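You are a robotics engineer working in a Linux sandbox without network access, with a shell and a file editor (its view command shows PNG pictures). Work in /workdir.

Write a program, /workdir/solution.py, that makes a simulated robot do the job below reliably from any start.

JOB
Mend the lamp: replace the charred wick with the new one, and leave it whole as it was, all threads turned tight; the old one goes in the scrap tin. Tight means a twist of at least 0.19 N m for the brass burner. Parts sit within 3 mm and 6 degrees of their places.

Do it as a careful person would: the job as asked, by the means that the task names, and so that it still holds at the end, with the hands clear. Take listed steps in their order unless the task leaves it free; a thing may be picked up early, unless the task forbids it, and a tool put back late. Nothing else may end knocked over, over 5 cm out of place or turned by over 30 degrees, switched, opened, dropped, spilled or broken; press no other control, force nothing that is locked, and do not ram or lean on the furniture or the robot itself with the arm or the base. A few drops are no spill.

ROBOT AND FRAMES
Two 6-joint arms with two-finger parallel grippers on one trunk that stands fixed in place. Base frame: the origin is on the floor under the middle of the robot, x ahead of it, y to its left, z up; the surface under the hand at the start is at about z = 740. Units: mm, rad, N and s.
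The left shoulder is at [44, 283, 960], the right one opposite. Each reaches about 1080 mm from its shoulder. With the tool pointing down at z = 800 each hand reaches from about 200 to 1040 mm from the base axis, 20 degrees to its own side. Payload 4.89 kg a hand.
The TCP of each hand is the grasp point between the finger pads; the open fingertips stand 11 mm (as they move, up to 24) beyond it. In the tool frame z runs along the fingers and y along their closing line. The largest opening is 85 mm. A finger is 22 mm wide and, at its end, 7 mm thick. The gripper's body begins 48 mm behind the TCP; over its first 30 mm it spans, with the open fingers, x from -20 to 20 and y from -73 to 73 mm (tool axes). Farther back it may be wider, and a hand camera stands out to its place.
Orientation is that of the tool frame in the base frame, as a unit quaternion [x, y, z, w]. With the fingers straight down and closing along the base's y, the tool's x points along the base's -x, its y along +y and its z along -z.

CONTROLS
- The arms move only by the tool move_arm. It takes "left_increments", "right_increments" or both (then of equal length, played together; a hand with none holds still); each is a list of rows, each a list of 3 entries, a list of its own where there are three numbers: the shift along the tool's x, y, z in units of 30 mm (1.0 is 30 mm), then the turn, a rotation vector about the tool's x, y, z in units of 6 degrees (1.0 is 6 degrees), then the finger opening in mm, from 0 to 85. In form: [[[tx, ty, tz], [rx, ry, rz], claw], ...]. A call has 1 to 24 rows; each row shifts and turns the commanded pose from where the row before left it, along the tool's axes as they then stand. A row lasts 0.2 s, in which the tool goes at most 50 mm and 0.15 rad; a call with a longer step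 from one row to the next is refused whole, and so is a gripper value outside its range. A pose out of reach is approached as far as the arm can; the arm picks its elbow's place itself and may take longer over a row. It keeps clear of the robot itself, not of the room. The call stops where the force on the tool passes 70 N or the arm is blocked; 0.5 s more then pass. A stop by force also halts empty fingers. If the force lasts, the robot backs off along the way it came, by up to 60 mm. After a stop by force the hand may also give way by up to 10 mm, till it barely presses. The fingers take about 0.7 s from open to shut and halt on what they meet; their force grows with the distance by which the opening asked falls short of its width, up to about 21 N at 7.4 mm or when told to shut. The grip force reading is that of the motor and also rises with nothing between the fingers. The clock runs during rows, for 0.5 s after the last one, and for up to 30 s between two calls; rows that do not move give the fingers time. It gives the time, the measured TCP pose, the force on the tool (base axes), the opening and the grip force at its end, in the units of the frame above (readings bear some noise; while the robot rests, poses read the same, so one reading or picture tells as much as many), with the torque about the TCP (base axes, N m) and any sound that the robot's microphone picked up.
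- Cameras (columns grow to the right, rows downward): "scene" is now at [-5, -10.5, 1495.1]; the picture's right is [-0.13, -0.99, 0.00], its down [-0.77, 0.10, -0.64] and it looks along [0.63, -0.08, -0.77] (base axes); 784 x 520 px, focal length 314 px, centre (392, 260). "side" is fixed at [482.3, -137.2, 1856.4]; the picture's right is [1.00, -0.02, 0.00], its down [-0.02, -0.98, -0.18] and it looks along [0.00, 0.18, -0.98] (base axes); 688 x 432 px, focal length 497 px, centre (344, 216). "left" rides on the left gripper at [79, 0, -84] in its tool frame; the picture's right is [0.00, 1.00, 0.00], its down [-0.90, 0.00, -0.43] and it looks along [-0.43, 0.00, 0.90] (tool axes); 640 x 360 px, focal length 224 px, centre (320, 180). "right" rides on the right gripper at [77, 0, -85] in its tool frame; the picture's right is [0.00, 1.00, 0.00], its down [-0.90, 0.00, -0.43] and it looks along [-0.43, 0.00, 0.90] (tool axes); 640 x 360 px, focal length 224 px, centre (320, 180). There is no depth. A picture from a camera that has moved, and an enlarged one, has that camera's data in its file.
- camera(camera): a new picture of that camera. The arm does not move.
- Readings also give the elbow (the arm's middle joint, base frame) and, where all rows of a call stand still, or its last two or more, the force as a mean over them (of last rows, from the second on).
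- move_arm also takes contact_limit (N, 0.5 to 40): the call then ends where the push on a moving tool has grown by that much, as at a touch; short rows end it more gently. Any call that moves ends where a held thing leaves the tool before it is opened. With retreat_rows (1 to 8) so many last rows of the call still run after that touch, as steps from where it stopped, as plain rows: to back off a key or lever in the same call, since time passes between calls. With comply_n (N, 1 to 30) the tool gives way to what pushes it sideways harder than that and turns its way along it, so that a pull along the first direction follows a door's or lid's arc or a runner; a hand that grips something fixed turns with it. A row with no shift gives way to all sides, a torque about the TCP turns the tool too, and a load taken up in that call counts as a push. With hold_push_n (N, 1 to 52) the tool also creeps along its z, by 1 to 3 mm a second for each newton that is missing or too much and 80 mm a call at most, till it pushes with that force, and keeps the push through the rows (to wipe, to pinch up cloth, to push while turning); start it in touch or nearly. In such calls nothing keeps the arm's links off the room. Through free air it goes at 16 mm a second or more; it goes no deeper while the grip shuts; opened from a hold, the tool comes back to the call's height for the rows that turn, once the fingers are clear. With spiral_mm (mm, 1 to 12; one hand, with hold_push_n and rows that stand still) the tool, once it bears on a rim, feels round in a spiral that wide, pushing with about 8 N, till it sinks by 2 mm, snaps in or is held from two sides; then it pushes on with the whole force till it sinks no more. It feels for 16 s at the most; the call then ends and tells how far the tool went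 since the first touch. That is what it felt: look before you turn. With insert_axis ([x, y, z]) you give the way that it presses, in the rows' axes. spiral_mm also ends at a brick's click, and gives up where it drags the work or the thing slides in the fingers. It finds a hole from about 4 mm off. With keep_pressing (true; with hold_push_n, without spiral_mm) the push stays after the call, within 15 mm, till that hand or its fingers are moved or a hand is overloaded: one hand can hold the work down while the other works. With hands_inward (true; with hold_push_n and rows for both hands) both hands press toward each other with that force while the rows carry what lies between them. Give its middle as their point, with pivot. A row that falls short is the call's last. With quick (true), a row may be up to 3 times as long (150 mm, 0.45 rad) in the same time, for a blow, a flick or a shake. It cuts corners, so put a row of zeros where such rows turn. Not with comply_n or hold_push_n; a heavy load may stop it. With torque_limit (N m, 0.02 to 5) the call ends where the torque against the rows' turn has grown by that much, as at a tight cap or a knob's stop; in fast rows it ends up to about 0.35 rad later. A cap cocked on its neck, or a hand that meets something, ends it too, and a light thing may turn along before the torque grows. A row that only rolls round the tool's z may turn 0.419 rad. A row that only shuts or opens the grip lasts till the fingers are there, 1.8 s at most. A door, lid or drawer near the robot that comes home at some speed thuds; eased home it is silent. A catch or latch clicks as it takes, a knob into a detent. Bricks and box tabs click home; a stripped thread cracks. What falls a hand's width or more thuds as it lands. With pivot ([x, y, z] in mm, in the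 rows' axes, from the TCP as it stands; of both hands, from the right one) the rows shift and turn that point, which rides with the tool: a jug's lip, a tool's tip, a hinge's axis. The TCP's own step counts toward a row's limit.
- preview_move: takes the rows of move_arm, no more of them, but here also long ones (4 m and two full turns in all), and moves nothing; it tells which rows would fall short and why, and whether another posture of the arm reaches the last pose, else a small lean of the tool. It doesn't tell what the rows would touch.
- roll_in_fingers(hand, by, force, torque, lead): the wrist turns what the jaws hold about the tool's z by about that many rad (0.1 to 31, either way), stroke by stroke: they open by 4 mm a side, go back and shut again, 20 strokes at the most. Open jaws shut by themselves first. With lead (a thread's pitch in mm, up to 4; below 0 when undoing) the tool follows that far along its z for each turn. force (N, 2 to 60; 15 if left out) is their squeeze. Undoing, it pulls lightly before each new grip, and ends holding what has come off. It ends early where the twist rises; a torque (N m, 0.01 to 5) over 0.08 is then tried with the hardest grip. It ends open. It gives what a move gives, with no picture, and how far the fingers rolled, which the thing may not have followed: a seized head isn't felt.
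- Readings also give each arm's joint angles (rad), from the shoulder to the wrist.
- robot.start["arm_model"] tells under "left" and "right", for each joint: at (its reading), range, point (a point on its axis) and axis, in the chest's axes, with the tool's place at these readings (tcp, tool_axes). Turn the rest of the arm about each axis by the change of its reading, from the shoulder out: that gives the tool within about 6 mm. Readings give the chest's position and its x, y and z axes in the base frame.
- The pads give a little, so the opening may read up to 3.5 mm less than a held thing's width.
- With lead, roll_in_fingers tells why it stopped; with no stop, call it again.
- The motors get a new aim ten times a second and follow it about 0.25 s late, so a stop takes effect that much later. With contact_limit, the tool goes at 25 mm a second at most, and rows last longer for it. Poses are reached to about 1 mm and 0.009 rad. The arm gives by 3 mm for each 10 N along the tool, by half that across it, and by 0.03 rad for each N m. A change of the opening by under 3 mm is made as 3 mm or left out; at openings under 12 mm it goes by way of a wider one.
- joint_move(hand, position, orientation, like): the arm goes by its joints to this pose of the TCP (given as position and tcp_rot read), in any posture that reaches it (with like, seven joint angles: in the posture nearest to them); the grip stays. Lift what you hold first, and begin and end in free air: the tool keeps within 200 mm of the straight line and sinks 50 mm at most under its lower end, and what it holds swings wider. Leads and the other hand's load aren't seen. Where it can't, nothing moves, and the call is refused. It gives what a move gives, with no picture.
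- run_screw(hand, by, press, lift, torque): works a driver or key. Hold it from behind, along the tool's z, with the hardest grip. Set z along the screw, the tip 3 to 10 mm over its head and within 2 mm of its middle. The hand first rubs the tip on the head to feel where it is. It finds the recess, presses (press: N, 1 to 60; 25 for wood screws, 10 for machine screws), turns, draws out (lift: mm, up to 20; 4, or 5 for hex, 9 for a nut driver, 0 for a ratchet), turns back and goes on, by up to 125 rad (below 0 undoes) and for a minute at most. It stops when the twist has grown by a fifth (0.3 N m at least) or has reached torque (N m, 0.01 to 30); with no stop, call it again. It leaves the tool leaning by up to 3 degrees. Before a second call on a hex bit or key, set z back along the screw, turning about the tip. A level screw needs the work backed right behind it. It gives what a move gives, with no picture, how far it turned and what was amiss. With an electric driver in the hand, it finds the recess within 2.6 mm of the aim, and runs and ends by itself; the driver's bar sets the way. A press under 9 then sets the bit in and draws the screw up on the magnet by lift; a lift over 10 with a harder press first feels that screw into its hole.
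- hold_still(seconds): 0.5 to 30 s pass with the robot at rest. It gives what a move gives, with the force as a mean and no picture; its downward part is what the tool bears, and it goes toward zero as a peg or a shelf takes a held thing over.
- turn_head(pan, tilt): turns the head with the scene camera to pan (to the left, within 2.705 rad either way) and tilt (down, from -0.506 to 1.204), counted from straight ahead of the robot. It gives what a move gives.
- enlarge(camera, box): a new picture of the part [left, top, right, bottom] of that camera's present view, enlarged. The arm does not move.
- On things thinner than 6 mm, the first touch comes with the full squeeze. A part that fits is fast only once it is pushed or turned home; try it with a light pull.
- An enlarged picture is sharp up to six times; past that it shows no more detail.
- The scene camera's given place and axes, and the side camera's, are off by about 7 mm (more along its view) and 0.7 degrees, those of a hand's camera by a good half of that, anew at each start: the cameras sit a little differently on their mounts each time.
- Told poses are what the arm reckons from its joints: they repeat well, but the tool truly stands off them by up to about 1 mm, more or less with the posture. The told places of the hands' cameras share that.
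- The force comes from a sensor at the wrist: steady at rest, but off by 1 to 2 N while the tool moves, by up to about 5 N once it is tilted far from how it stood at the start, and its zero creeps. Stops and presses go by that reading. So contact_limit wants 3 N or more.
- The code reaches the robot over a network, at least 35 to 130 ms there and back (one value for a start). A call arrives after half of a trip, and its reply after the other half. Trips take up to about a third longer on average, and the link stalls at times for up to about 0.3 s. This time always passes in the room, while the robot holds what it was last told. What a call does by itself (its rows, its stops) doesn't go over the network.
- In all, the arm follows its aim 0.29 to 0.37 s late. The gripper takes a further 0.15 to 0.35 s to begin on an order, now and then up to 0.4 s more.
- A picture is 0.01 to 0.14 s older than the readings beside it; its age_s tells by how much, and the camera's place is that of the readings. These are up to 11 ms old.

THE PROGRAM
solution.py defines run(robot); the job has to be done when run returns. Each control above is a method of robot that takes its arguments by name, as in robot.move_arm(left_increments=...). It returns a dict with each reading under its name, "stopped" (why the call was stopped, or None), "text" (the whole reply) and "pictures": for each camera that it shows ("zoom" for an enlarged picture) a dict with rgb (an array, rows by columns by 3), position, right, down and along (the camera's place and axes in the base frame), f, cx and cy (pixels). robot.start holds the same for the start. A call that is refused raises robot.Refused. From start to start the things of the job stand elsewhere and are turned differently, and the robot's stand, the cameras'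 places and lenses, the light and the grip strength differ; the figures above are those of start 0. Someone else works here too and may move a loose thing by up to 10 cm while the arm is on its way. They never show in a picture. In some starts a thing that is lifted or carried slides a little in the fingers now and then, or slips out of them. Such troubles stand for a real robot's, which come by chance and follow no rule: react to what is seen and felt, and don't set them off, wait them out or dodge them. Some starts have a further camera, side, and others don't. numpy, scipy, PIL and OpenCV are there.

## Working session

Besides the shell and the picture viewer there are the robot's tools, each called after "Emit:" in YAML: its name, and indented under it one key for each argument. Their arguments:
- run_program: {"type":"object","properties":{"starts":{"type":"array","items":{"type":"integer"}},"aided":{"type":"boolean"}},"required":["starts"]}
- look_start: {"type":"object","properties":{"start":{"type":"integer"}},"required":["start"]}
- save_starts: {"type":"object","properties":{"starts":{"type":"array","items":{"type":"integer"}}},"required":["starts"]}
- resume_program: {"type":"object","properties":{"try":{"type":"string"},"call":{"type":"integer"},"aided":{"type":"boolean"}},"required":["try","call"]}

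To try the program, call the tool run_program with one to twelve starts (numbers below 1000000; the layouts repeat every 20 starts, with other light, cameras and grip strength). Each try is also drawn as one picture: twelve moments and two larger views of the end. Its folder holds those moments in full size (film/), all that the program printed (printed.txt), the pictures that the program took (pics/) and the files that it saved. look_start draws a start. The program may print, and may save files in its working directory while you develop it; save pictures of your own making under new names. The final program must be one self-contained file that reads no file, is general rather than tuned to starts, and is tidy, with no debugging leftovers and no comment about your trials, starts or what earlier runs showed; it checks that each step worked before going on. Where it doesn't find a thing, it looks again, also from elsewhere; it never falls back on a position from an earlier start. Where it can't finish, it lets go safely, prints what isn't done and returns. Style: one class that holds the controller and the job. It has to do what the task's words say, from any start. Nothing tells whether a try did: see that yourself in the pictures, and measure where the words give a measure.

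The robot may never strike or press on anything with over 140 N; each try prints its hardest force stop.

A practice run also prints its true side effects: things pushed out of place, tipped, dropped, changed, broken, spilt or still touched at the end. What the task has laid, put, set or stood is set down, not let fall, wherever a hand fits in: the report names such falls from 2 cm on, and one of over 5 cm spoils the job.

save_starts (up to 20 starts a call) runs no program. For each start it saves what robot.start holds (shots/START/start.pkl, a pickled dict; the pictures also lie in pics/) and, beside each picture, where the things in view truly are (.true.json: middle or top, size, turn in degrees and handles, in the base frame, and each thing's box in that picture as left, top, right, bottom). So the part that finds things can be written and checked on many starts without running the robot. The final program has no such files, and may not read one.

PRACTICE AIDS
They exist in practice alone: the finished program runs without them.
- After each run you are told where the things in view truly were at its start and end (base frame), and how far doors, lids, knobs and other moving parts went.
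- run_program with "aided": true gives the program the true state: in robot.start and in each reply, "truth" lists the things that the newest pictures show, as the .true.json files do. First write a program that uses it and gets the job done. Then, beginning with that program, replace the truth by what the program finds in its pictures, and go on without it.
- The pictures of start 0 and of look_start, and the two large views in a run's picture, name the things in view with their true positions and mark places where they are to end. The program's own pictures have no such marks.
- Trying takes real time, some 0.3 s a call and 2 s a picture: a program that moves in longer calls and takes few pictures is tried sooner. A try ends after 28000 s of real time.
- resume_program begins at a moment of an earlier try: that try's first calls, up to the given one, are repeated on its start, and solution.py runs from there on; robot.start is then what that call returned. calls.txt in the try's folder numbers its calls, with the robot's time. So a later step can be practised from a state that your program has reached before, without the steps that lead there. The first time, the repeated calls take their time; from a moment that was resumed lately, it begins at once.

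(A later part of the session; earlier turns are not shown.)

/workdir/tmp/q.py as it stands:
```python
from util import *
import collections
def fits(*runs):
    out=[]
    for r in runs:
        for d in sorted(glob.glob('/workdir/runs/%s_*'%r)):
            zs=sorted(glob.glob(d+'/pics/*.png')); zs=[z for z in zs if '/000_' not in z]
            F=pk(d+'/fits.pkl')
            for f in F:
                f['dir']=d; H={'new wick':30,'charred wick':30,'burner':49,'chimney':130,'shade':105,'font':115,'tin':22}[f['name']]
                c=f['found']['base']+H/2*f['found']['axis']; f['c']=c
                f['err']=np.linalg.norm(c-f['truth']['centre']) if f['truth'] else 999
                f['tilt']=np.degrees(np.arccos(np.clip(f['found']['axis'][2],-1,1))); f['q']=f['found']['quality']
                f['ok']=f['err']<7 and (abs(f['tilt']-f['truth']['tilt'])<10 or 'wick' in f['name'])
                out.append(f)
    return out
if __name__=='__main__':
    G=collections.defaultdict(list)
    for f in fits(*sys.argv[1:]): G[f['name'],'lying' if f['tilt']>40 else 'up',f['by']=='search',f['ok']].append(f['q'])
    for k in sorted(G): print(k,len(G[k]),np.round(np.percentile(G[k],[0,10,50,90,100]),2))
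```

```bash
cd /workdir; sed -n 1,380p tmp/body.py
```

```text
# ---------------------------------------------------------------- the controller and the job

class LampMender:
    """Takes the lamp apart, changes the wick and builds the lamp up again, with one hand at a time."""

    def __init__(self, robot):
        self.robot = robot
        self.reading = robot.start
        self.aim = {hand: self.measured(hand) for hand in HANDS}
        self.claw = {hand: 85.0 for hand in HANDS}
        self.mount = {}      # for each hand, the measured error of its camera's mount
        self.hand = None     # the hand at work
        self.moving = None   # the part that it is busy with
        self.load = None     # what it holds, with its pose in the tool frame
        self.font, self.tin = font(), scrap_tin()
        self.old_wick, self.new_wick = wick("charred wick", 23.7), wick("new wick", 25.2)
        self.burner, self.chimney, self.shade = burner(), chimney(), shade()
        self.stack = [self.old_wick, self.burner, self.chimney, self.shade]    # what is on the lamp
        self.wanted = [self.new_wick, self.burner, self.chimney, self.shade]   # what is to be on it
        self.things = [self.font, self.tin, self.old_wick] + self.wanted
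        self.tight = True        # whether the burner is screwed down
        self.scrapped = False    # whether the charred wick is in the tin
        self.bare = self.top = np.zeros(CELLS.shape[:2], bool)
        self.wall = self.clutter = None

    # ------------------------------------------------------------ the job

    def mend(self):
        try:
            self.find_lamp()
            self.survey()
            self.work()
            print("The lamp is mended.")
        except (RuntimeError, self.robot.Refused) as trouble:
            undone = [f"the {part.name} is not fitted" for part in self.wanted[self.fitted():]] \
                + ["the charred wick is not in the tin"] * (not self.scrapped)
            print(f"Stopped: {trouble}. Not done: {'; '.join(undone)}.")
        self.withdraw()

    def work(self):
        """Move one part after another, each time the one that the state of things calls for."""
        setbacks = 0
        for _ in range(8 + 3 * PATIENCE):
            step = self.next_step()
            if step is None:
                return
            try:
                self.moving = step[0]
                self.bring(*step)
            except (RuntimeError, self.robot.Refused) as trouble:
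                setbacks += 1
                if setbacks > PATIENCE:
                    raise
                print(f"Setback: {trouble}.")
                self.recover(self.moving)
        raise RuntimeError("the parts do not stay in their places")

    def fitted(self):
        """How many parts, from the bottom up, are on the lamp as they should be."""
        right = [part is wanted and self.seated(part) and (self.tight or part is not self.burner)
                 for part, wanted in zip(self.stack, self.wanted)]
        return (right + [False]).index(False)

    def next_step(self):
        """The part to move next and the way to put it down; None when all is done."""
        done = self.fitted()
        if len(self.stack) > done:
            part = self.stack[-1]
        elif not self.scrapped:
            part = self.old_wick
        elif done < len(self.wanted):
            part = self.wanted[done]
        else:
            return None
        for other in self.wanted:
            if other is not part and other not in self.stack and not self.parked(other):
                return other, self.set_aside
        if part is self.old_wick:
            return part, self.put_in_tin
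        due = self.scrapped and part is self.wanted[done] and self.stack[done:] in ([], [part])
        return part, self.put_on_lamp if due else self.set_aside

    def bring(self, part, put):
        """Hand a part to put; if no grip will do for that, set it down on the way or move what hems it in."""
        neighbours = [other for other in self.wanted if other is not part and other not in self.stack
                      and length(middle(other) - middle(part)) < other.radius + 150]
        neighbours.sort(key=lambda other: length(middle(other) - middle(part)) - other.radius)
        for thing, purpose in [(part, put)] + [(other, self.set_aside) for other in neighbours]:
            if thing is not part:
                self.rule_out(thing.base)
            for way, goal, leans in self.routes(thing, purpose):
                grasp = self.plan(thing, goal, leans)
                if grasp:
                    self.moving = thing
                    self.pick(thing, *grasp)
                    return way(goal)
        raise RuntimeError(f"no hand can get at the {part.name}")

    def routes(self, part, put):
        """Where the part might go next, best first: how to put it down, its pose there, the grips allowed."""
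        fallen = part.axis[2] < 0.85
        leans = np.radians(np.arange(-part.steepest, part.steepest + 1, 7.5))
        slight = SLIGHT_LEANS[SLIGHT_LEANS <= leans.max()]
        if put == self.put_in_tin:
            floor = self.tin.base + self.tin.floor * UP
            yield (put, resting(part, floor, np.pi / 2, self.wall.yaw), leans) if fallen else (put, (floor, UP), slight)
        elif put == self.put_on_lamp and not fallen:
            yield put, (self.seat(part), UP), slight
        spots = self.parking_spots(part, [self.hand]) if fallen or put == self.set_aside else []
        spots += self.parking_spots(part, HANDS)
        for spot in spots:
            yield self.set_aside, (spot, UP), leans if fallen else slight
        for spot in spots if fallen else []:
            for side in (1, -1):
                yield self.set_aside, resting(part, spot, part.tilts[-1], self.wall.yaw + side * np.pi / 2), leans

    def recover(self, part):
        """After a setback with this part: free the hand and see where the part is."""
        if self.load:
            self.rule_out(self.load_pose()[0])
        for spot in self.parking_spots(part, [self.hand]):
            if self.load:
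                with suppress(RuntimeError):
                    return self.set_aside((spot, UP))
        if self.load:
            raise RuntimeError(f"there is no place to set the {part.name} down")
        self.grip(part.opening)
        self.locate(part)
        if self.stack and part not in self.stack and not self.sight(self.stack[-1]):
            self.locate(self.stack[-1])

    def withdraw(self):
        """End with the hand empty and clear of everything."""
        if self.hand is None:
            return
        if self.load:
            with suppress(RuntimeError):
                self.move(at_height(self.aim[self.hand][0], TABLE + 20), step=5, rest=0, contact_limit=4)
        if self.claw[self.hand] == 0:
            self.load = None
            self.grip(80)
        position, rotation = self.aim[self.hand]
        self.move(at_height(position, max(position[2], self.travel_height(None, rotation))), step=20, rest=0)
        rotation = tool_down(np.clip(yaw_of(rotation), -1.5, 1.5))
        self.move(self.within_reach(at_height(position, TABLE + 340), rotation), rotation)

    # ------------------------------------------------------------ where things are

    def seat(self, part):
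        return self.font.base + part.seat * UP

    def seated(self, thing):
        return thing is self.font or (thing in self.stack and thing.axis is UP and thing.base[2] == TABLE + thing.seat
                                      and length(thing.base - self.seat(thing)) < 3.5)

    def standing(self, thing):
        return thing.axis is UP and thing.base[2] == TABLE

    def parked(self, part):
        return self.standing(part) and length(part.base - self.font.base) > part.radius + self.burner.radius + 12

    def note(self, thing, base, axis=UP):
        """Remember a thing's pose, and whether that is on the lamp or in the tin."""
        if length(axis - UP) < 0.07:
            for level in (TABLE, TABLE + thing.seat):
                if abs(base[2] - level) < 2.5:
                    base, axis = at_height(base, level), UP
        if self.seated(thing) and axis is UP and base[2] == thing.base[2]:
            shift = base - thing.base
            for part in [self.font] + self.stack:
                part.base = part.base + shift
        thing.base, thing.axis = base, axis
        if thing is self.font or thing is self.tin:
            return
        on_lamp = base[2] > TABLE + 50 and length((middle(thing) - self.font.base)[:2]) < 70
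        if on_lamp != (thing in self.stack):
            self.stack = [part for part in self.stack if part is not thing] + [thing] * bool(on_lamp)
        if thing is self.old_wick and self.tin.base is not None:
            inside = (middle(thing) - self.tin.base) @ turn_by(self.tin.yaw * UP)
            self.scrapped = bool((np.abs(inside) < [*self.tin.half - 8, 26]).all())

    # ------------------------------------------------------------ picking and placing

    def pick(self, part, hand, yaw, lean):
        """Take a part and lift it clear, looking again before each move."""
        def look(aside):
            if not self.sight(part, aside):
                raise RuntimeError(f"the {part.name} is not where it was")
            return grip_pose(part, part.base, part.axis, yaw, lean)

        self.use(hand)
        position, rotation = grip_pose(part, part.base, part.axis, yaw, lean)
        self.travel(position + HOVER * UP, rotation, part.opening)
        planned = position
        position, rotation = look(15)
        if length(position - planned) > 2:
            self.move(position + HOVER * UP, rotation)
        if not self.move(position, rotation, step=5, contact_limit=5):
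            raise RuntimeError(f"the hand met something on its way to the {part.name}")
        planned = position
        position, rotation = look(8)
        if length(position - planned) > 1:
            self.move(position, rotation, step=5, contact_limit=5)
        if abs(self.grip(0) - part.width) > 4:
            raise RuntimeError(f"the {part.name} is not between the fingers")
        look(8)
        if part is self.burner and part in self.stack:
            self.unscrew()
        position, rotation = self.measured(hand)
        self.load = Record(part=part, lean=lean, base=(part.base - position) @ rotation, axis=part.axis @ rotation)
        self.stack = [other for other in self.stack if other is not part]
        if not self.move(at_height(position, max(position[2], self.travel_height(part, rotation))), step=12):
            raise RuntimeError(f"the {part.name} does not lift")

    def load_pose(self):
        position, rotation = self.measured(self.hand)
        return position + rotation @ self.load.base, rotation @ self.load.axis

    def check_load(self):
        """See how the part sits in the fingers now."""
        position, rotation = self.measured(self.hand)
        found = self.examine(self.load.part, *self.load_pose(), 10, 12, 0.2)
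        if found.quality > SEEN:
            self.load.base, self.load.axis = (found.base - position) @ rotation, found.axis @ rotation

    def pose_for(self, base, axis, yaw):
        """The tool's pose at which the held part has this pose."""
        rotation = tilted(axis) @ tool_down(yaw, self.load.lean)
        rotation = turn_by(np.cross(rotation @ self.load.axis, axis)) @ rotation
        return base - rotation @ self.load.base, rotation

    def release_yaw(self, base, axis):
        """The best yaw for setting the held part down at this pose."""
        yaws, costs = self.grip_costs(self.hand, self.load.part, base, axis, self.load.lean)
        costs += np.abs(yaws - yaw_of(self.aim[self.hand][1]))
        if not np.isfinite(costs.min()):
            raise RuntimeError(f"the hand cannot take the {self.load.part.name} there")
        return yaws[costs.argmin()]

    def lower(self, base, axis, overlap=0.0):
        """Lower the held part till it rests at this pose; overlap is how high it may meet something."""
        part, yaw = self.load.part, self.release_yaw(base, axis)
        entry = base + (overlap + 8) * UP
        self.travel(*self.pose_for(entry + 6 * UP, axis, yaw))
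        for x, y in ((0, 0), (0, 0), (1, 0), (-1, 0), (0, 1), (0, -1)):
            self.check_load()
            nudge = turn_by(yaw * UP) @ [x, y, 0] * part.play
            self.move(*self.pose_for(entry + nudge, axis, yaw), rest=0)
            position = self.pose_for(base + nudge, axis, yaw)[0]
            if overlap < 50 or self.move(position + 14 * UP, step=5, rest=0, contact_limit=4):
                self.move(position - 6 * UP, step=2.5, rest=0, contact_limit=6 if overlap else 4)
            if self.measured(self.hand)[0][2] < position[2] + (2 if axis is UP else 4):
                part.base, part.axis = base, axis
                return
            self.move(self.pose_for(entry + nudge, axis, yaw)[0], step=12)
        raise RuntimeError(f"the {part.name} does not go down into its place")

    def let_go(self):
        """Open, draw the fingers up off the part and see how it rests."""
        part, self.load = self.load.part, None
        self.grip(part.opening)
        self.move(self.aim[self.hand][0] + HOVER * UP, step=12)
        found = self.examine(part, part.base, part.axis, 6, 6, 0.12)
        if found.quality < SEEN:
            raise RuntimeError(f"the {part.name} is not where it was put")
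        self.note(part, found.base, found.axis)

    def set_aside(self, goal):
        self.lower(*goal)
        self.let_go()

    def put_in_tin(self, goal):
        base, axis = goal
        offset = base - self.tin.base
        self.travel(*self.pose_for(base + 125 * UP, axis, self.release_yaw(base, axis)))
        if not self.sight(self.tin):
            self.locate(self.tin)
        self.lower(self.tin.base + offset, axis, 12)
        self.let_go()

    def put_on_lamp(self, goal):
        part = self.load.part
        below = self.burner if self.burner in self.stack else self.font
        self.look_past_load(goal[0])
        if not self.sight(below):
            self.locate(below)
            self.look_past_load(self.seat(part))
            if not (self.sight(below) and self.seated(below)):
                raise RuntimeError("the lamp is not to be seen")
        rest = self.seat(part) + (part is self.burner) * PITCH * THREAD_TURN / (2 * np.pi) * UP
        highest = max(thing.base[2] + thing.height for thing in [self.font] + self.stack)
        self.lower(rest, UP, highest - rest[2])
        if part is self.burner:
            self.screw_in()
        else:
            self.let_go()

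    def look_past_load(self, goal):
        """Go to where the camera sees the goal beside the held part."""
        part = self.load.part
        position, rotation = self.pose_for(goal, UP, self.release_yaw(goal, UP))
        position = at_height(position, self.travel_height(part, rotation))
        sides = [position + sign * min(160, 2.5 * part.radius + 5) * rotation[:, 1] for sign in (1, -1)]
        best = max(sides, key=lambda p: min(self.spare_reach(self.hand, p, rotation), self.wall_gap(p) - part.radius, 30)
                   - 0.01 * length(p - self.aim[self.hand][0]))
        self.travel(self.within_reach(best, rotation), rotation)

    # ------------------------------------------------------------ the thread

    def stroke(self):
        """The least and the greatest yaw between which the hand can turn on the burner."""
        yaws, costs = self.grip_costs(self.hand, self.burner, self.seat(self.burner), UP, 0.0)
        free = np.isfinite(costs) & (np.abs(yaws - self.wall.yaw) < 1.6)
        low = high = int(np.where(free, np.abs(yaws - yaw_of(self.aim[self.hand][1])), np.inf).argmin())
        while free[low - 1]:
            low -= 1
        while free[high + 1]:
            high += 1
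        if high - low < 2:
            raise RuntimeError("there is no room to turn the burner")
        return yaws[low], yaws[high]

    def regrip(self, yaw):
        """Take a new hold on the burner at this yaw; gives the torque that reads as none."""
        self.grip(self.burner.opening)
        self.move(*grip_pose(self.burner, self.burner.base, UP, yaw, 0.0), turn=0.4)
        zero = self.sensed("ft_torque")[2]
        if abs(self.grip(0) - self.burner.width) > 4:
            raise RuntimeError("the burner is not between the fingers")
        return zero

    def roll(self, angle, **limits):
        """Turn the held burner, following its thread; gives the angle turned."""
        position, rotation = self.aim[self.hand]
        seat, base = self.seat(self.burner)[2], self.burner.base

        def rise(turned):
            return np.clip(base[2] + PITCH * turned / (2 * np.pi), seat, seat + PITCH * THREAD_TURN / (2 * np.pi)) - base[2]

        self.move(position + rise(angle) * UP, turn_by(angle * UP) @ rotation, rest=0, **limits)
        turned = yaw_of(self.aim[self.hand][1]) - yaw_of(rotation)
        self.burner.base = base + rise(turned) * UP
        return turned

    def unscrew(self):
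        """Undo the burner, stroke by stroke, and end holding it once a light pull lifts it."""
        left = THREAD_TURN + 0.4 if self.tight else -0.1
        while left > -2 * THREAD_TURN:
            if left < 0:
                position = self.aim[self.hand][0]
                if self.move(position + 4 * UP, step=1, rest=0, contact_limit=6):
                    self.burner.base = self.burner.base + 4 * UP
                    return
                self.move(position)
            low, high = self.stroke()
            self.regrip(low)
            pace, self.tight = 0.15 if self.tight else 0.3, False
            left -= max(self.roll(high - low, turn=pace), 0.5)
        raise RuntimeError("the burner does not come off")

    def screw_in(self):
        """Run the burner down its thread, then tighten it in small steps by the measured twist."""
        low, high = self.stroke()
        load, self.load = self.load, None
        self.stack.append(self.burner)
        zero = self.sensed("ft_torque")[2]
        turned, snug = 0.0, False
        while turned < 2 * THREAD_TURN:
            if not snug:
                pace = 0.3 if turned + high - low < THREAD_TURN - 0.7 else 0.13
                turned -= self.roll(low - yaw_of(self.aim[self.hand][1]), turn=pace, torque_limit=0.12)
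                snug = bool(self.reading["stopped"])
            while snug and yaw_of(self.aim[self.hand][1]) > low + 0.04:
                turned -= self.roll(-0.04)
                if self.sensed("ft_torque")[2] - zero > TIGHT:
                    if turned < THREAD_TURN - np.pi:
                        raise RuntimeError("the burner binds on its thread")
                    self.roll(-0.05)
                    self.burner.base, self.tight, self.load = self.seat(self.burner), True, load
                    return self.let_go()
```

```bash
cd /workdir; sed -n 380,722p tmp/body.py; cat tmp/debug.py; cat tmp/build.sh
```

```text
                    return self.let_go()
            zero = self.regrip(high)
        raise RuntimeError("the burner does not get tight")

    # ------------------------------------------------------------ looking

    def picture(self):
        mount = self.mount.get(self.hand, np.zeros(6))
        return make_view(self.robot.camera(camera=self.hand)["pictures"][self.hand], mount)

    def close_up(self, form, base, axis, margin):
        """A view from the working hand, enlarged to show a shape at this pose with a margin round it."""
        hand, start = self.hand, self.robot.start
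        mount = self.mount.get(hand, np.zeros(6))
        view = make_view(start["pictures"][hand], mount)
        (p0, r0), (p1, r1) = self.measured(hand, start), self.measured(hand)
        view.position, view.axes = p1 + r1 @ r0.T @ (view.position - p0), r1 @ r0.T @ view.axes
        points = outline(form, base[None], axis[None], view.position, 24)[0][0]
        pixels, size = project(view, points), np.array(view.image.shape[1::-1])
        border = margin * view.f / length(points - view.position).mean()
        half = np.clip(np.ptp(pixels, axis=0) / 2 + border, 30, size / 2)
        centre = np.clip((pixels.min(0) + pixels.max(0)) / 2, half, size - half)
        box = np.r_[centre - half, centre + half].astype(int).tolist()
        return make_view(self.robot.enlarge(camera=hand, box=box)["pictures"]["zoom"], mount)

    def examine(self, thing, base, axis, aside, rise=0.0, tilt=0.0):
        """The best fit of a thing, within these bounds of a pose, to a new close-up."""
        view = self.close_up(thing.aside, base, axis, aside + 4)
        if thing is self.tin:
            places = grid(base, aside + 20, 2.5)
            values, yaws = tin_score(thing, view, places, 1.5)
            return Record(base=places[values.argmax()], axis=UP, yaw=yaws[values.argmax()], quality=values.max())
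        found = fit(aspect(thing, view, base, axis), view, base, axis, aside, rise, tilt)
        if thing is self.new_wick and band_is_uppermost(thing, view, found.base, found.axis):
            found.base, found.axis = found.base + thing.height * found.axis, -found.axis
        return found

    def accept(self, thing, found):
        if found.quality > SEEN:
            self.note(thing, found.base, found.axis)
            if thing is self.tin:
                thing.yaw = found.yaw
        return found.quality > SEEN

    def sight(self, thing, aside=15):
        """Measure a thing's pose near where it was; tells whether it is there."""
        freedom = () if self.seated(thing) or self.standing(thing) else (6, 0.15)
        return self.accept(thing, self.examine(thing, thing.base, thing.axis, aside, *freedom))

    def find_lamp(self):
        """Find the lamp in the first pictures, or else in new ones, and measure it from close by."""
        lamp, places = whole_lamp(), grid(np.array([700.0, 0.0, TABLE]), 480, 8)
        views = [make_view(picture, np.zeros(6)) for camera, picture in self.robot.start["pictures"].items()
                 if camera != "side"]
        for attempt in range(3):
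            values = sum(score(lamp, view, places, UP, 5, 16) for view in views)
            for place in places[list(peaks(places, values, 80, 2))]:
                for part in [self.font] + self.stack:
                    part.base = place + part.seat * UP
                self.use(min(HANDS, key=lambda hand: length(place - self.shoulder(hand))))
                self.travel(self.within_reach(place + 320 * UP, tool_down(0.0)), tool_down(0.0))
                if self.sight(self.shade, 50) and self.calibrate():
                    return
            views = []
            for hand, side in HANDS.items():
                self.use(hand)
                self.travel(np.array([500.0 + 120 * attempt, side * 150, TABLE + 390]), tool_down(0.0))
                views.append(self.picture())
        raise RuntimeError("the lamp is not to be seen")

    def calibrate(self):
        """Measure how the working hand's camera sits, by looking at the lamp's top from five sides."""
        part = [thing for thing in [self.font] + self.stack if self.seated(thing)][-1]
        rim = shape(part.height, 30, part.above.rings[:2])
        top = part.base + part.height * UP
        level = max(self.travel_height(), top[2] + 75)
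        views = []
        for yaw, offset in ((-1.4, (0, 0, 10)), (0, (0, 0, 10)), (1.4, (0, 0, 10)), (0, (0, 70, 0)), (0, (-60, 0, 70))):
            self.travel(self.within_reach(at_height(top, level) + offset, tool_down(yaw)), tool_down(yaw))
            views.append(self.close_up(rim, part.base, UP, 16))
        result = fit_mount(rim, views, part.base)
        if result:
            self.mount[self.hand] = result[0]
            self.note(part, result[1])
        return bool(result)

    def views_round(self, centre, lookouts):
        """Pictures from places round centre, given as so far back, to the hand's own side and over the table."""
        facing = tool_down(0.0)
        for back, aside, height in lookouts:
            position = at_height(centre, TABLE) + [-back, HANDS[self.hand] * aside, height]
            position[2] = max(position[2], self.travel_height(self.load.part if self.load else None))
            self.travel(self.within_reach(position, facing), facing)
            yield self.picture()

    def survey(self):
        """Look over the table from several sides, to map its bare top and find the new wick and the tin."""
        missing = [self.new_wick, self.tin]
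        lookouts = [(60, 170, 390), (70, -130, 390), (200, 40, 390), (0, 290, 390), (0, -280, 390)]
        for count, view in enumerate(self.views_round(self.font.base, lookouts), 1):
            self.map_table(bare_table(view, self.font.base))
            missing = [thing for thing in missing if not self.search(thing, view, self.top, [0.0])]
            if count > 2 and not missing:
                return self.map_clutter()
        raise RuntimeError("cannot find the " + " or the ".join(thing.name for thing in missing))

    def locate(self, thing):
        """Look for a thing from several sides, round where it was last, in whatever pose it may be."""
        lookouts = [(0, 0, 290), (50, 140, 320), (50, -140, 320), (130, 0, 390), (60, 300, 390), (60, -300, 390)]
        centre = at_height(middle(thing), TABLE)
        for count, view in enumerate(self.views_round(centre, lookouts)):
            region = self.top & (length(CELLS - centre) < 280 + 100 * count)
            if self.search(thing, view, region, [0.0, *thing.tilts]):
                return
        raise RuntimeError(f"cannot find the {thing.name}")

    def search(self, thing, view, region, tilts):
        """Look closely at the poses that look most like the thing in a wide view; tells whether it was found."""
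        carried = self.load.part if self.load else None
        lamp = [self.font] + self.stack
        others = [other for other in self.things if other.base is not None and other not in (thing, carried, self.tin)
                  and not (self.seated(thing) and other in lamp)]
        hide(view, others)
        if thing is self.tin:
            places = CELLS[::2, ::2][region[::2, ::2]]
            values = tin_score(thing, view, places, 4)[0]
            return any(self.accept(thing, self.examine(thing, places[k], UP, 10)) for k in peaks(places, values, 30, 3))
        poses = [pose for tilt in tilts for pose in guesses(thing, view, CELLS[region], tilt)]
        if thing in self.stack:
            poses += guesses(thing, view, CELLS[region] + thing.seat * UP, 0.0)
        poses.sort(key=lambda pose: -pose.quality)
        fits = []
        if len(tilts) > 1 and length((thing.base - self.font.base)[:2]) < 130:
            fits.append(self.examine(thing, self.seat(thing) + 12 * UP, UP, 18, 14, 0.3))
        for pose in poses[:4]:
            if max((found.quality for found in fits), default=0) < 0.6:
                freedom = (10, 0.25) if pose.axis[2] < 1 else ()
                fits.append(self.examine(thing, pose.base, pose.axis, 10, *freedom))
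        return self.accept(thing, max(fits, key=lambda found: found.quality))

    def map_table(self, bare):
        """Take the table's outline from its bare cells; the leaflets stand along its far side."""
        self.bare = self.bare | bare
        corners = np.argwhere(self.bare)[:, ::-1].astype(np.int32)
        if len(corners) < 100:
            raise RuntimeError("cannot make out the table top")
        hull = cv2.convexHull(corners)
        self.top = cv2.fillConvexPoly(np.zeros(bare.shape, np.uint8), hull, 1) > 0
        yaws = np.radians(np.arange(-70, 70, 0.5))
        normals = np.c_[np.cos(yaws), np.sin(yaws), 0 * yaws]
        depths = CELLS[hull[:, 0, 1], hull[:, 0, 0]] @ normals.T
        best = np.ptp(depths, axis=0).argmin()
        self.wall = Record(yaw=yaws[best], normal=normals[best], depth=depths[:, best].max())

    def map_clutter(self):
        """Whatever is on the table away from the things of the job counts as columns of a fixed height."""
        cells = CELLS[::4, ::4][(cv2.erode(np.uint8(self.top & ~self.bare), disc(8)) > 0)[::4, ::4]]
        for thing in (self.font, self.tin, self.new_wick):
            cells = cells[length(cells - thing.base) > thing.radius + 75]
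        self.clutter = np.c_[cells[:, :2], np.tile([12, TABLE + CLUTTER], (len(cells), 1))]

    def rule_out(self, place):
        """Set nothing down at this place any more."""
        self.bare = self.bare & (length(CELLS - at_height(place, TABLE)) > 15)

    # ------------------------------------------------------------ planning

    def shoulder(self, hand):
        return np.add(self.robot.start["chest position"], self.robot.start["arm_model"][hand]["point"][0])

    def wrist(self, hand, position, rotation):
        """At this pose of the tool: the two ends of the wrist's offset, and how far the hand is rolled."""
        shoulder, centre = self.shoulder(hand), position - TOOL_LENGTH * rotation[:, 2]
        x, y, _ = centre - shoulder
        heading = np.arctan2(y, x) + HANDS[hand] * np.arcsin(min(WRIST_OFFSET / np.hypot(x, y), 1))
        across = np.array([-np.sin(heading), np.cos(heading), 0.0])
        link = np.cross(rotation[:, 2], across)
        roll = np.arctan2(link @ rotation[:, 1], -link @ rotation[:, 0]) if length(link) > 0.3 else np.pi
        joint = centre - WRIST_LINK * unit(link)
        return joint, joint + HANDS[hand] * WRIST_OFFSET * across, roll

    def spare_reach(self, hand, position, rotation):
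        """How much further the arm could stretch or fold at this pose; below 0 where it can't take it."""
        _, forearm_end, roll = self.wrist(hand, position, rotation)
        span = length(forearm_end - self.shoulder(hand))
        return min(ARM_SPAN - span, span - ARM_FOLD) if abs(roll) < 2.8 else -1.0

    def within_reach(self, position, rotation):
        """The position, drawn toward the middle of the working arm's reach as far as is needed."""
        easy = at_height(self.shoulder(self.hand) + [520, -120 * HANDS[self.hand], 0], position[2])
        for _ in range(50):
            if self.spare_reach(self.hand, position, rotation) > 8:
                break
            position = position + 10 * unit(easy - position)
        return position

    def wall_gap(self, points):
        return self.wall.depth - points @ self.wall.normal

    def obstacles(self, part, place):
        """What stands on the table, but for the part and what is under it at place, as columns."""
        known = [thing for thing in self.things if thing.base is not None and thing is not part]
        return np.vstack([self.clutter[length(self.clutter[:, :2] - place[:2]) > 60]] + [
            columns(thing) for thing in known if length((thing.base - place)[:2]) > (75 if thing is self.tin else 30)])

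    def clearance(self, hand, position, rotation, obstacles):
        """The least gap between the hand and wrist at this pose and the obstacles, the leaflets or the table."""
        centres = np.vstack([position + HAND_BODY[:, :3] @ rotation.T, *self.wrist(hand, position, rotation)[:2]])
        radii = np.r_[HAND_BODY[:, 3], 60, 60][:, None]
        aside = np.c_[length(centres[:, None, :2] - obstacles[:, :2]) - obstacles[:, 2], self.wall_gap(centres), 0 * radii]
        above = centres[:, 2:] - np.r_[obstacles[:, 3], TABLE + BACKDROP, TABLE + 8]
        return (np.hypot(np.maximum(aside, 0), np.maximum(above, 0)) - radii).min()

    def grip_costs(self, hand, part, base, axis, lean):
        """The yaws at which a part at this pose might be held, and how awkward each is; infinite if impossible."""
        heading = np.arctan2(axis[1], axis[0])
        yaws = self.wall.yaw + YAWS if abs(axis[2]) > 0.95 else np.array([heading, heading - np.copysign(np.pi, heading)])
        obstacles, costs = self.obstacles(part, base + part.height / 2 * axis), []
        for yaw in yaws:
            position, rotation = grip_pose(part, base, axis, yaw, lean)
            level = max(position[2] + HOVER, self.travel_height(part, rotation))
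            spare = min(self.spare_reach(hand, p, rotation) for p in (position, at_height(position, level)))
            gap = self.clearance(hand, position, rotation, obstacles) if spare > 5 else -np.inf
            cost = max(0, 20 - gap) / 3 + max(0, 20 - spare) / 5 + abs(yaw - self.wall.yaw) \
                + 12 * np.arccos(np.clip(-rotation[2, 2], -1, 1)) ** 1.5
            costs.append(cost if gap > -10 and rotation[2, 2] < -0.15 else np.inf)
        return yaws, np.array(costs)

    def plan(self, part, goal, leans):
        """The hand, yaw and lean of the best grip for taking the part to goal, if there is any."""
        best, least = None, np.inf
        for hand in HANDS:
            for lean in leans:
                yaws, here = self.grip_costs(hand, part, part.base, part.axis, lean)
                if here.min() < least:
                    later, there = self.grip_costs(hand, part, *goal, lean)
                    costs = here[:, None] + there + np.abs(yaws[:, None] - later) \
                        + (hand != self.hand) + 4 * (hand not in self.mount)
                    if costs.min() < least:
                        best, least = (hand, yaws[costs.min(1).argmin()], lean), costs.min()
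        return best

    def parking_spots(self, part, hands):
        """Bare places for the part, best first, that leave room for the parts still to come off the lamp."""
        edge = cv2.distanceTransform(np.uint8(self.bare), cv2.DIST_L2, 5)[::2, ::2] * CELL
        reach = np.max([length((CELLS[::2, ::2] - self.shoulder(hand))[..., :2]) for hand in hands], 0)
        usable = (edge > 20) & (reach < 880)
        places, edge, reach = CELLS[::2, ::2][usable], edge[usable], reach[usable]
        way = (places - self.font.base)[:, :2]

        def options(parts, taken):
            size = parts[0].radius
            cost = 0.15 * length(way) + 2 * np.maximum(0, 35 + size - edge) + np.maximum(0, reach - 790) \
                + np.maximum(0, 70 + size - self.wall_gap(places)) + np.where(edge > size + 10, 0, np.inf)
            for centre, radius in taken:
                offset = (centre - self.font.base)[:2]
                gap = length(way - offset) - radius - size
                cost += np.where(gap > 20, np.maximum(0, 125 - min(radius, size) - gap) ** 2 / 50, np.inf)
                if length(offset) > 1:
                    # It is better not to carry the part over other things.
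                    share = np.clip(way @ offset / np.maximum(length(way) ** 2, 1), 0, 1)
                    cost += 0.5 * np.maximum(0, radius + size - length(share[:, None] * way - offset))
            for k in peaks(places, -cost, 50, 12 if len(parts) > 1 else 4):
                later = options(parts[1:], taken + [(places[k], size)]) if len(parts) > 1 else [(0, None)]
                yield cost[k] + min((total for total, _ in later), default=1e4), places[k]

        taken = [(middle(thing), thing.radius + thing.height / 2 * length(thing.axis[:2]))
                 for thing in self.things if thing is not part and thing not in self.stack]
        coming = [other for other in self.stack[:0:-1] if other is not part and self.old_wick in self.stack]
        return [place for _, place in sorted(options([part] + coming, taken), key=lambda option: option[0])[:4]]

    # ------------------------------------------------------------ moving

    def measured(self, hand, reading=None):
        reading = reading or self.reading
        return np.array(reading[hand + "_position"], float), Rotation.from_quat(reading[hand + "_tcp_rot"]).as_matrix()

    def sensed(self, name):
        return np.array(self.reading[f"{self.hand}_{name}"], float)

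    def move(self, position=None, rotation=None, claw=None, step=45.0, turn=0.14, rest=1, **limits):
        """Move the working hand in a straight line; tells whether it got there unstopped."""
        hand = self.hand
        start = self.aim[hand]
        goal = (start[0] if position is None else position, start[1] if rotation is None else rotation)
        if claw is not None:
            self.claw[hand] = float(claw)
        path = waypoints(start, goal, min(step, 28.0) if self.load else step, turn) + [goal] * rest
        rows = [[(r0.T @ (p1 - p0) / 30).tolist(), (np.degrees(turn_of(r0.T @ r1)) / 6).tolist(), self.claw[hand]]
                for (p0, r0), (p1, r1) in zip(path, path[1:])]
        for k in range(0, len(rows), 24):
            self.reading = self.robot.move_arm(**{hand + "_increments": rows[k:k + 24]}, **limits)
            if self.reading["stopped"]:
                break
        position, rotation = self.measured(hand)
        off, twist = position - goal[0], turn_of(goal[1].T @ rotation)
        arrived = not self.reading["stopped"] and length(off) < 4 and length(twist) < 0.04
        trim = 0.3 if rest else 0.0
        self.aim[hand] = (goal[0] + trim * off, goal[1] @ turn_by(trim * twist)) if arrived else (position, rotation)
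        if self.load:
            self.check_grip()
        return arrived

    def check_grip(self):
        """Raise if the part has left the fingers, and remember where that was."""
        part = self.load.part
        if "left the tool" in (self.reading["stopped"] or "") or abs(self.sensed("gripper_width") - part.width) > 4:
            part.base, part.axis = self.load_pose()
            self.load = None
            raise RuntimeError(f"the {part.name} slipped out of the fingers")

    def grip(self, claw):
        self.move(claw=claw, rest=0)
        return float(self.sensed("gripper_width"))

    def travel_height(self, part=None, *rotations):
        """The TCP's height at which the hand, turned so, and the part that it holds pass over everything."""
        tops = [columns(thing)[:, 3].max() for thing in self.things if thing is not part and thing.base is not None]
        depths = [(HAND_BODY[:, 3] - HAND_BODY[:, :3] @ rotation[2]).max() for rotation in rotations]
        return max(tops) + 18 + max([part.grip if part else FINGERTIP] + depths)

    def travel(self, position, rotation, claw=None):
        """Go to a pose over the top of everything on the table."""
        here, facing = self.aim[self.hand]
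        level = self.travel_height(self.load.part if self.load else None, facing, rotation)
        legs = [(at_height(here, level), None, None)] if here[2] < level - 2 else []
        if position[2] < level - 2:
            legs.append((at_height(position, level), rotation, claw))
        if not (all(self.move(*leg, rest=0) for leg in legs) and self.move(position, rotation, claw)):
            raise RuntimeError("the arm was stopped on its way")

    def use(self, hand):
        """Make this the working hand, with the other one drawn back out of its way."""
        if hand != self.hand:
            self.hand = next(other for other in HANDS if other != hand)
            self.travel(at_height(self.shoulder(self.hand) + [330, 30 * HANDS[self.hand], 0], TABLE + 400), tool_down(0.0))
            self.hand = hand
        if self.mount and hand not in self.mount and not self.calibrate():
            raise RuntimeError(f"the {hand} hand's camera does not see the lamp")


def run(robot):
    LampMender(robot).mend()


# ======================= development logging (not part of the final program)
import time as _time, traceback as _tb, sys as _sys
_INJECT = 0.0
_LOG = open('log.txt', 'w')
_T = {}
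_FITS = []
_NAMES = {'font': 'oil lamp font', 'new wick': 'wick', 'charred wick': 'charred wick', 'burner': 'brass burner',
          'chimney': 'glass chimney', 'shade': 'milk glass shade', 'tin': 'scrap tin'}
_ST = Record(t=0.0, pics=0, calls=0, me=None, drop=None, load=None, drops={}, view=None)
def _fmt(x):
    if isinstance(x, np.ndarray): return np.round(x, 1 if np.abs(x).max() > 1.001 else 2).tolist()
    if isinstance(x, (float, np.floating)): return round(float(x), 2)
    if isinstance(x, (tuple, list)): return [_fmt(y) for y in x]
    return getattr(x, 'name', getattr(x, '__name__', x))
def _log(*a):
    print('%6.1f c%d' % (_ST.t, _ST.calls), *[_fmt(x) for x in a], file=_LOG, flush=True)
class _Spy:
    def __init__(s, r):
        s.r = r; s.start = r.start; s.Refused = r.Refused; s.seen(r.start)
        s.rng = np.random.default_rng(int(np.abs(r.start['pictures']['left']['rgb']).sum()))
    def seen(s, res):
        if 'time' in res: _ST.t = res['time']
        for t in res.get('truth', []) or []:
            if 'centre' in t and t['name'] in _NAMES.values():
                o = _T.get(t['name']); me = _ST.me
                held = me and me.load and _NAMES[me.load.part.name] == t['name']
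                if o and not held and not o['held'] and (length(np.subtract(o['centre'], t['centre'])) > 5 or abs(o['tilt'] - t['tilt']) > 3):
                    _log('   MOVED', t['name'], o['centre'], '->', t['centre'], 'tilt', t['tilt'], 'since c%d' % o['at'])
                _T[t['name']] = dict(t, at=_ST.calls, held=held)
        if _ST.me and _ST.me.load and _NAMES[_ST.me.load.part.name] in _T: _T[_NAMES[_ST.me.load.part.name]]['held'] = True
    def inject(s, kw):
        me = _ST.me
        if not (_INJECT and me and me.load): return
        if me.load is not _ST.load:
            _ST.load = me.load; n = me.load.part.name
            _ST.drop = s.rng.uniform(20, 420) if s.rng.random() < _INJECT and _ST.drops.get(n, 0) < 2 and sum(_ST.drops.values()) < 7 else None
        if _ST.drop is None: return
        rows = kw[me.hand + '_increments']
        for k, r in enumerate(rows):
            _ST.drop -= 30 * length(np.array(r[0]))
            if _ST.drop < 0:
                kw[me.hand + '_increments'] = (rows[:k] + [[a, b, 85.0] for a, b, _ in rows[k:k + 3]] + [[[0, 0, 0], [0, 0, 0], 85.0]] * 2)[-24:] if k < 20 else rows
                if k < 20:
                    _ST.drop = None; n = me.load.part.name; _ST.drops[n] = _ST.drops.get(n, 0) + 1; _log('   INJECT', n)
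                return
    def __getattr__(s, name):
        def call(**kw):
            _ST.calls += 1
            if name == 'move_arm': s.inject(kw)
            res = getattr(s.r, name)(**kw); s.seen(res)
            if res.get('pictures'): _ST.pics += 1
            if res.get('stopped'):
                h = _ST.me.hand
                _log('   STOP', res['stopped'].replace('the force on the tool changed by as much as was asked', 'touch').replace('stopped in ', '')[:110], np.array(res[h + '_position']), 'F', np.array(res[h + '_ft_force']), 'Tz', res[h + '_ft_torque'][2], 'w', res[h + '_gripper_width'])
            if 'thud' in res.get('text', '') or 'crack' in res.get('text', ''): _log('   SOUND', [l for l in res['text'].split('\n') if 'thud' in l or 'crack' in l][0][:80])
            return res
        return call
def _truth(name):
    t = _T.get(_NAMES.get(name))
    return t if t and t['at'] == _ST.calls else None
_close_up, _examine = LampMender.close_up, LampMender.examine
def _cu(self, *a):
    _ST.view = _close_up(self, *a); return _ST.view
def _ex(self, thing, base, axis, *spread):
    f = _examine(self, thing, base, axis, *spread); view = _ST.view
    t = _truth(thing.name); c = f.base + f.axis * thing.height / 2
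    _log('   fit', thing.name, 'p%d' % _ST.pics, spread, 'q', f.quality, 'c', c, 'd', f.base - base, 'tilt', np.degrees(np.arccos(np.clip(f.axis[2], -1, 1))),
         *(('ERR', c - t['centre'], 'ttilt', t['tilt']) if t else ()))
    _FITS.append(dict(name=thing.name, pic=_ST.pics, call=_ST.calls, base=base, axis=axis, spread=spread, found=vars(f), truth=t,
                      position=view.position, axes=view.axes, held=bool(self.load), by=_sys._getframe(1).f_code.co_name))
    if thing is not self.tin:
        im = (view.image[:, :, ::-1] ** 1.5 * 255).astype(np.uint8).copy()
        p, _, s = outline(aspect(thing, view, f.base, f.axis), f.base[None], f.axis[None], view.position, 36)
        for u in project(view, p[0][s[0]]): cv2.circle(im, tuple(int(x) for x in np.round(np.clip(u, -1e4, 1e4) * 16)), 20, (0, 0, 255), -1, cv2.LINE_AA, 4)
        cv2.putText(im, '%s %.2f' % (thing.name, f.quality), (4, im.shape[0] - 8), 0, 0.9, (0, 255, 0), 2)
        cv2.imwrite('fit_%03d.jpg' % _ST.pics, im)
    return f
LampMender.close_up, LampMender.examine = _cu, _ex
def _wrap(name):
    inner = getattr(LampMender, name)
    def outer(self, *a, **k):
        _ST.me = self
        args = [x for x in a if not hasattr(x, 'image') and not (isinstance(x, np.ndarray) and x.size > 3)]
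        if name == 'withdraw' and self.hand: self.picture(); self.robot.camera(camera='scene'); _log('     T', {k: (v['centre'], v['tilt']) for k, v in _T.items() if k in _NAMES.values()})
        if name not in _QUIET: _log('>', name, *args)
        try: r = inner(self, *a, **k)
        except RuntimeError as e:
            if name in ('bring', 'recover'): _log('  RAISE', str(e))
            raise
        if name in _SHOW: _log('  <', name, *(args if name in _QUIET else ()), '=', r)
        if name == 'roll': _log('     Tz', self.sensed('ft_torque')[2], 'F', self.sensed('ft_force'), 'w', float(self.sensed('gripper_width')), 'z', self.measured(self.hand)[0][2])
        if name == 'locate': _log('  FOUND', a[0].name, middle(a[0]), 'axis', a[0].axis, 'truth', *[_T.get(_NAMES[a[0].name], {}).get(k) for k in ('centre', 'tilt')], 'stack', len(self.stack))
        if name == 'map_table': _log('     wall', np.degrees(self.wall.yaw), self.wall.depth)
        if name == 'calibrate': _log('     mount', self.mount.get(self.hand, np.zeros(6))[:3], np.degrees(self.mount.get(self.hand, np.zeros(6))[3:]))
        if name == 'lower': _log('     at', self.measured(self.hand)[0], 'F', self.sensed('ft_force'))
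        if name == 'move' and not r and not self.reading['stopped']: _log('   SHORT', self.measured(self.hand)[0], 'for', a[0] if a else None, self.reading[self.hand + '_joint angles'])
        return r
    setattr(LampMender, name, outer)
_QUIET = {'roll', 'grip', 'sight', 'plan', 'map_table', 'move', 'use', 'stroke'}
_SHOW = {'roll', 'grip', 'plan', 'calibrate', 'stroke'}
for _n in _QUIET | _SHOW | {'bring', 'pick', 'lower', 'locate', 'survey', 'find_lamp', 'check_load', 'let_go', 'unscrew', 'screw_in', 'withdraw', 'recover'}:
    if hasattr(LampMender, _n): _wrap(_n)
def run(robot):
    t0 = _time.time()
    try:
        LampMender(_Spy(robot)).mend()
    except Exception:
        _tb.print_exc(file=_LOG); print(_tb.format_exc()[-600:])
    _LOG.flush()
    import pickle; pickle.dump(_FITS, open('fits.pkl', 'wb'))
    print('real %.0f s, cpu %.0f s, robot %.0f s, pics %d, calls %d' % (_time.time() - t0, _time.process_time(), _ST.t, _ST.pics, _ST.calls))
#!/bin/bash
cd /workdir/tmp
if [ "$1" = final ]; then cat head.py body.py > ../solution.py; else cat head.py body.py debug.py | sed "s/^_INJECT = 0.0/_INJECT = ${1:-0.0}/" > ../solution.py; fi
python -m py_compile ../solution.py && rm -rf ../__pycache__ && wc -l ../solution.py
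```

```bash
cd /workdir; cat tmp/t12.py; echo ------; cat tmp/t13.py; echo ------; cat tmp/found.py; echo -----; cat tmp/ed.py; ls; ls runs 2>/dev/null | tail -20; nproc
```

```text
from util import *
import sys
src=open('head.py').read()+open('body.py').read(); exec(src)
def load(run,i):
    m=LampMender(Record(start=start(i%20),Refused=Exception)); T=truth(i%20)
    log=open(run+'/log.txt').read()
    import re
    mt=re.search(r'mount (\[.*?\]) (\[.*?\])',log); mount=np.r_[eval(mt[1]),np.radians(eval(mt[2]))]
    fs=[f for f in sorted(glob.glob(run+'/pics/*.png')) if ('left' in f or 'right' in f) and '000_' not in f][:2]
    m.hand='left' if 'left' in fs[0] else 'right'; m.mount[m.hand]=mount
    for t in [m.font]+m.stack: t.base=at_height(T['oil lamp font']['centre'],740.+t.seat)
    F=pk(run+'/fits.pkl'); first=lambda n:[f['found']['base'] for f in F if f['name']==n and f['found']['quality']>0.4]
    m.tin.base=first('tin')[0] if first('tin') else np.array(eval(re.search(r' tin (\[.*?\])',log)[1])); m.new_wick.base=first('new wick')[0]
    for f in fs: m.map_table(bare_table(make_view(loadpic(f),mount),m.font.base))
    m.map_clutter(); return m,fs
def show(m,fs,extra=[]):
    v=make_view(loadpic(fs[0]),m.mount[m.hand])
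    im=(sample(v.image,project(v,CELLS),cv2.BORDER_CONSTANT)[...,::-1]**2*255).astype(np.uint8).copy()
    im[m.bare]=im[m.bare]*0.7+np.array([0,70,0])
    im=cv2.resize(im,None,fx=2,fy=2)
    px=lambda p:(int((p[1]+800)/2),int((p[0]-200)/2))
    for c in m.clutter: cv2.circle(im,px(c),2,(255,0,255),-1)
    for t in m.things: cv2.circle(im,px(t.base),int(t.radius/2),(0,0,255),1)
    for h in HANDS: cv2.circle(im,px(m.shoulder(h)),450,(255,255,0),1)
    return im[::-1,::-1][30:440,70:730].copy()
if __name__=='__main__':
    ims=[]
    for run,i in (('017',7),('017',13),('015',2),('017',16)):
        m,fs=load('/workdir/runs/%s_start%d'%(run,i),i)
        for part in (m.shade,m.chimney,m.burner):
            r=None; import time; t0=time.time()
            for put,goal,ls in m.routes(part,m.set_aside):
                r=m.plan(part,goal,ls)
                if r: break
            print(i,part.name,goal[0],r and (r[0],np.round(r[1:],2)),round(time.time()-t0,1))
            m.stack.remove(part); part.base=goal[0]
        ims.append(show(m,fs))
    mont(ims,2,'m.png',660)
------
from q import *
from head import *
import collections
def pics(d):
    fs=[z for z in sorted(glob.glob(d+'/pics/*.png')) if '/000_' not in z]
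    return fs
def getview(f,cache={}):
    d=f['dir']
    if d not in cache:
        cache[d]=[(z,np.array(json.load(open(z[:-4]+'.json'))['position']),json.load(open(z[:-4]+'.json'))) for z in pics(d)]
    L=cache[d]; z=L[f['pic']-1+ (len(L)-max(g['pic'] for g in pk(d+'/fits.pkl'))-2 if 0 else 0)][0]
    v=make_view(loadpic(z),np.zeros(6)); v.position,v.axes=f['position'],f['axes']; v.file=z; return v
if __name__=='__main__':
    G=collections.defaultdict(list)
    for f in fits('017','018'):
        if 'wick' not in f['name'] or f['q']<0.3: continue
        v=getview(f); b,a=f['found']['base'],f['found']['axis']
        if np.linalg.norm(v.told[0]-v.position)>15: print('mismatch'); continue
        out=unit(np.cross(a,np.cross(v.position-b,a))); side=np.cross(a,out)
        def col(l0,l1):
            P=np.array([b+12.5*(np.cos(t)*out+np.sin(t)*side)+l*a for l in np.linspace(l0,l1,5) for t in (-.6,-.3,0,.3,.6)])
            return np.median(sample(v.image,project(v,P)),0)
        c=[col(2,8),col(12,18),col(22,28)]
        w=[np.log(x[0]/x[2]) for x in c]; L=[np.log(x.mean()) for x in c]
        if w[2]>w[0]: w=w[::-1]; L=L[::-1]
        ang=np.degrees(np.arccos(abs(unit(v.position-b)@a)))
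        if ang<12: continue
        G[f['name'],f['tilt']>40,bool(f['ok'])].append([w[0]-w[2],w[0]-w[1],L[2]-L[1],L[2]-L[0],f['q']])
    for k in sorted(G): print(k,len(G[k]),*[np.round(np.percentile(x,[0,10,50,90,100]),2) for x in np.array(G[k]).T[:4]],sep='\n     ')
------
import sys,glob,re
for d in sorted(glob.glob('/workdir/runs/%s_*'%sys.argv[1]),key=lambda s:int(s.split('start')[1])):
    print('==',d.split('/')[-1]); seen=set()
    for l in open(d+'/log.txt'):
        if 'FOUND' in l:
            t=re.sub(r'\.\d(?=[,\]])','',re.sub(r'\s+',' ',l.strip())).split(' ',1)[1].replace('FOUND ','').replace(', ',',')
            k=t.split(' ',1)[1]
            if k not in seen: print('   ',t)
            seen.add(k)
-----
import re
def sub(f,a,b,n=1):
    s=open(f).read()
    assert s.count(a)>=1,('missing',a[:60])
    assert n==0 or s.count(a)==n,('count',s.count(a),a[:60])
    open(f,'w').write(s.replace(a,b))
def func(f,name,new):
    """replace a function or method (up to the next def / section at the same indent)"""
    s=open(f).read()
    m=re.search(r'^( *)def '+name+r'\(',s,re.M); ind=m[1]
    e=re.search(r'\n\n+(?='+ind+r'(def |# ---|class )|\S)' if ind else r'\n\n\n',s[m.start():])
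    end=m.start()+e.start() if e else len(s)
    if new.strip(): s=s[:m.start()]+new.strip('\n')+s[end:]
    else: s=s[:m.start()]+s[m.start()+e.end():]
    open(f,'w').write(s)
pics
runs
shots
solution.py
start0
tmp
014_start6
015_start0
015_start1
015_start2
015_start3
015_start4
015_start5
016_start0
017_start1
017_start13
017_start16
017_start4
017_start5
017_start7
018_start10
018_start11
018_start6
018_start7
018_start8
018_start9
2
```

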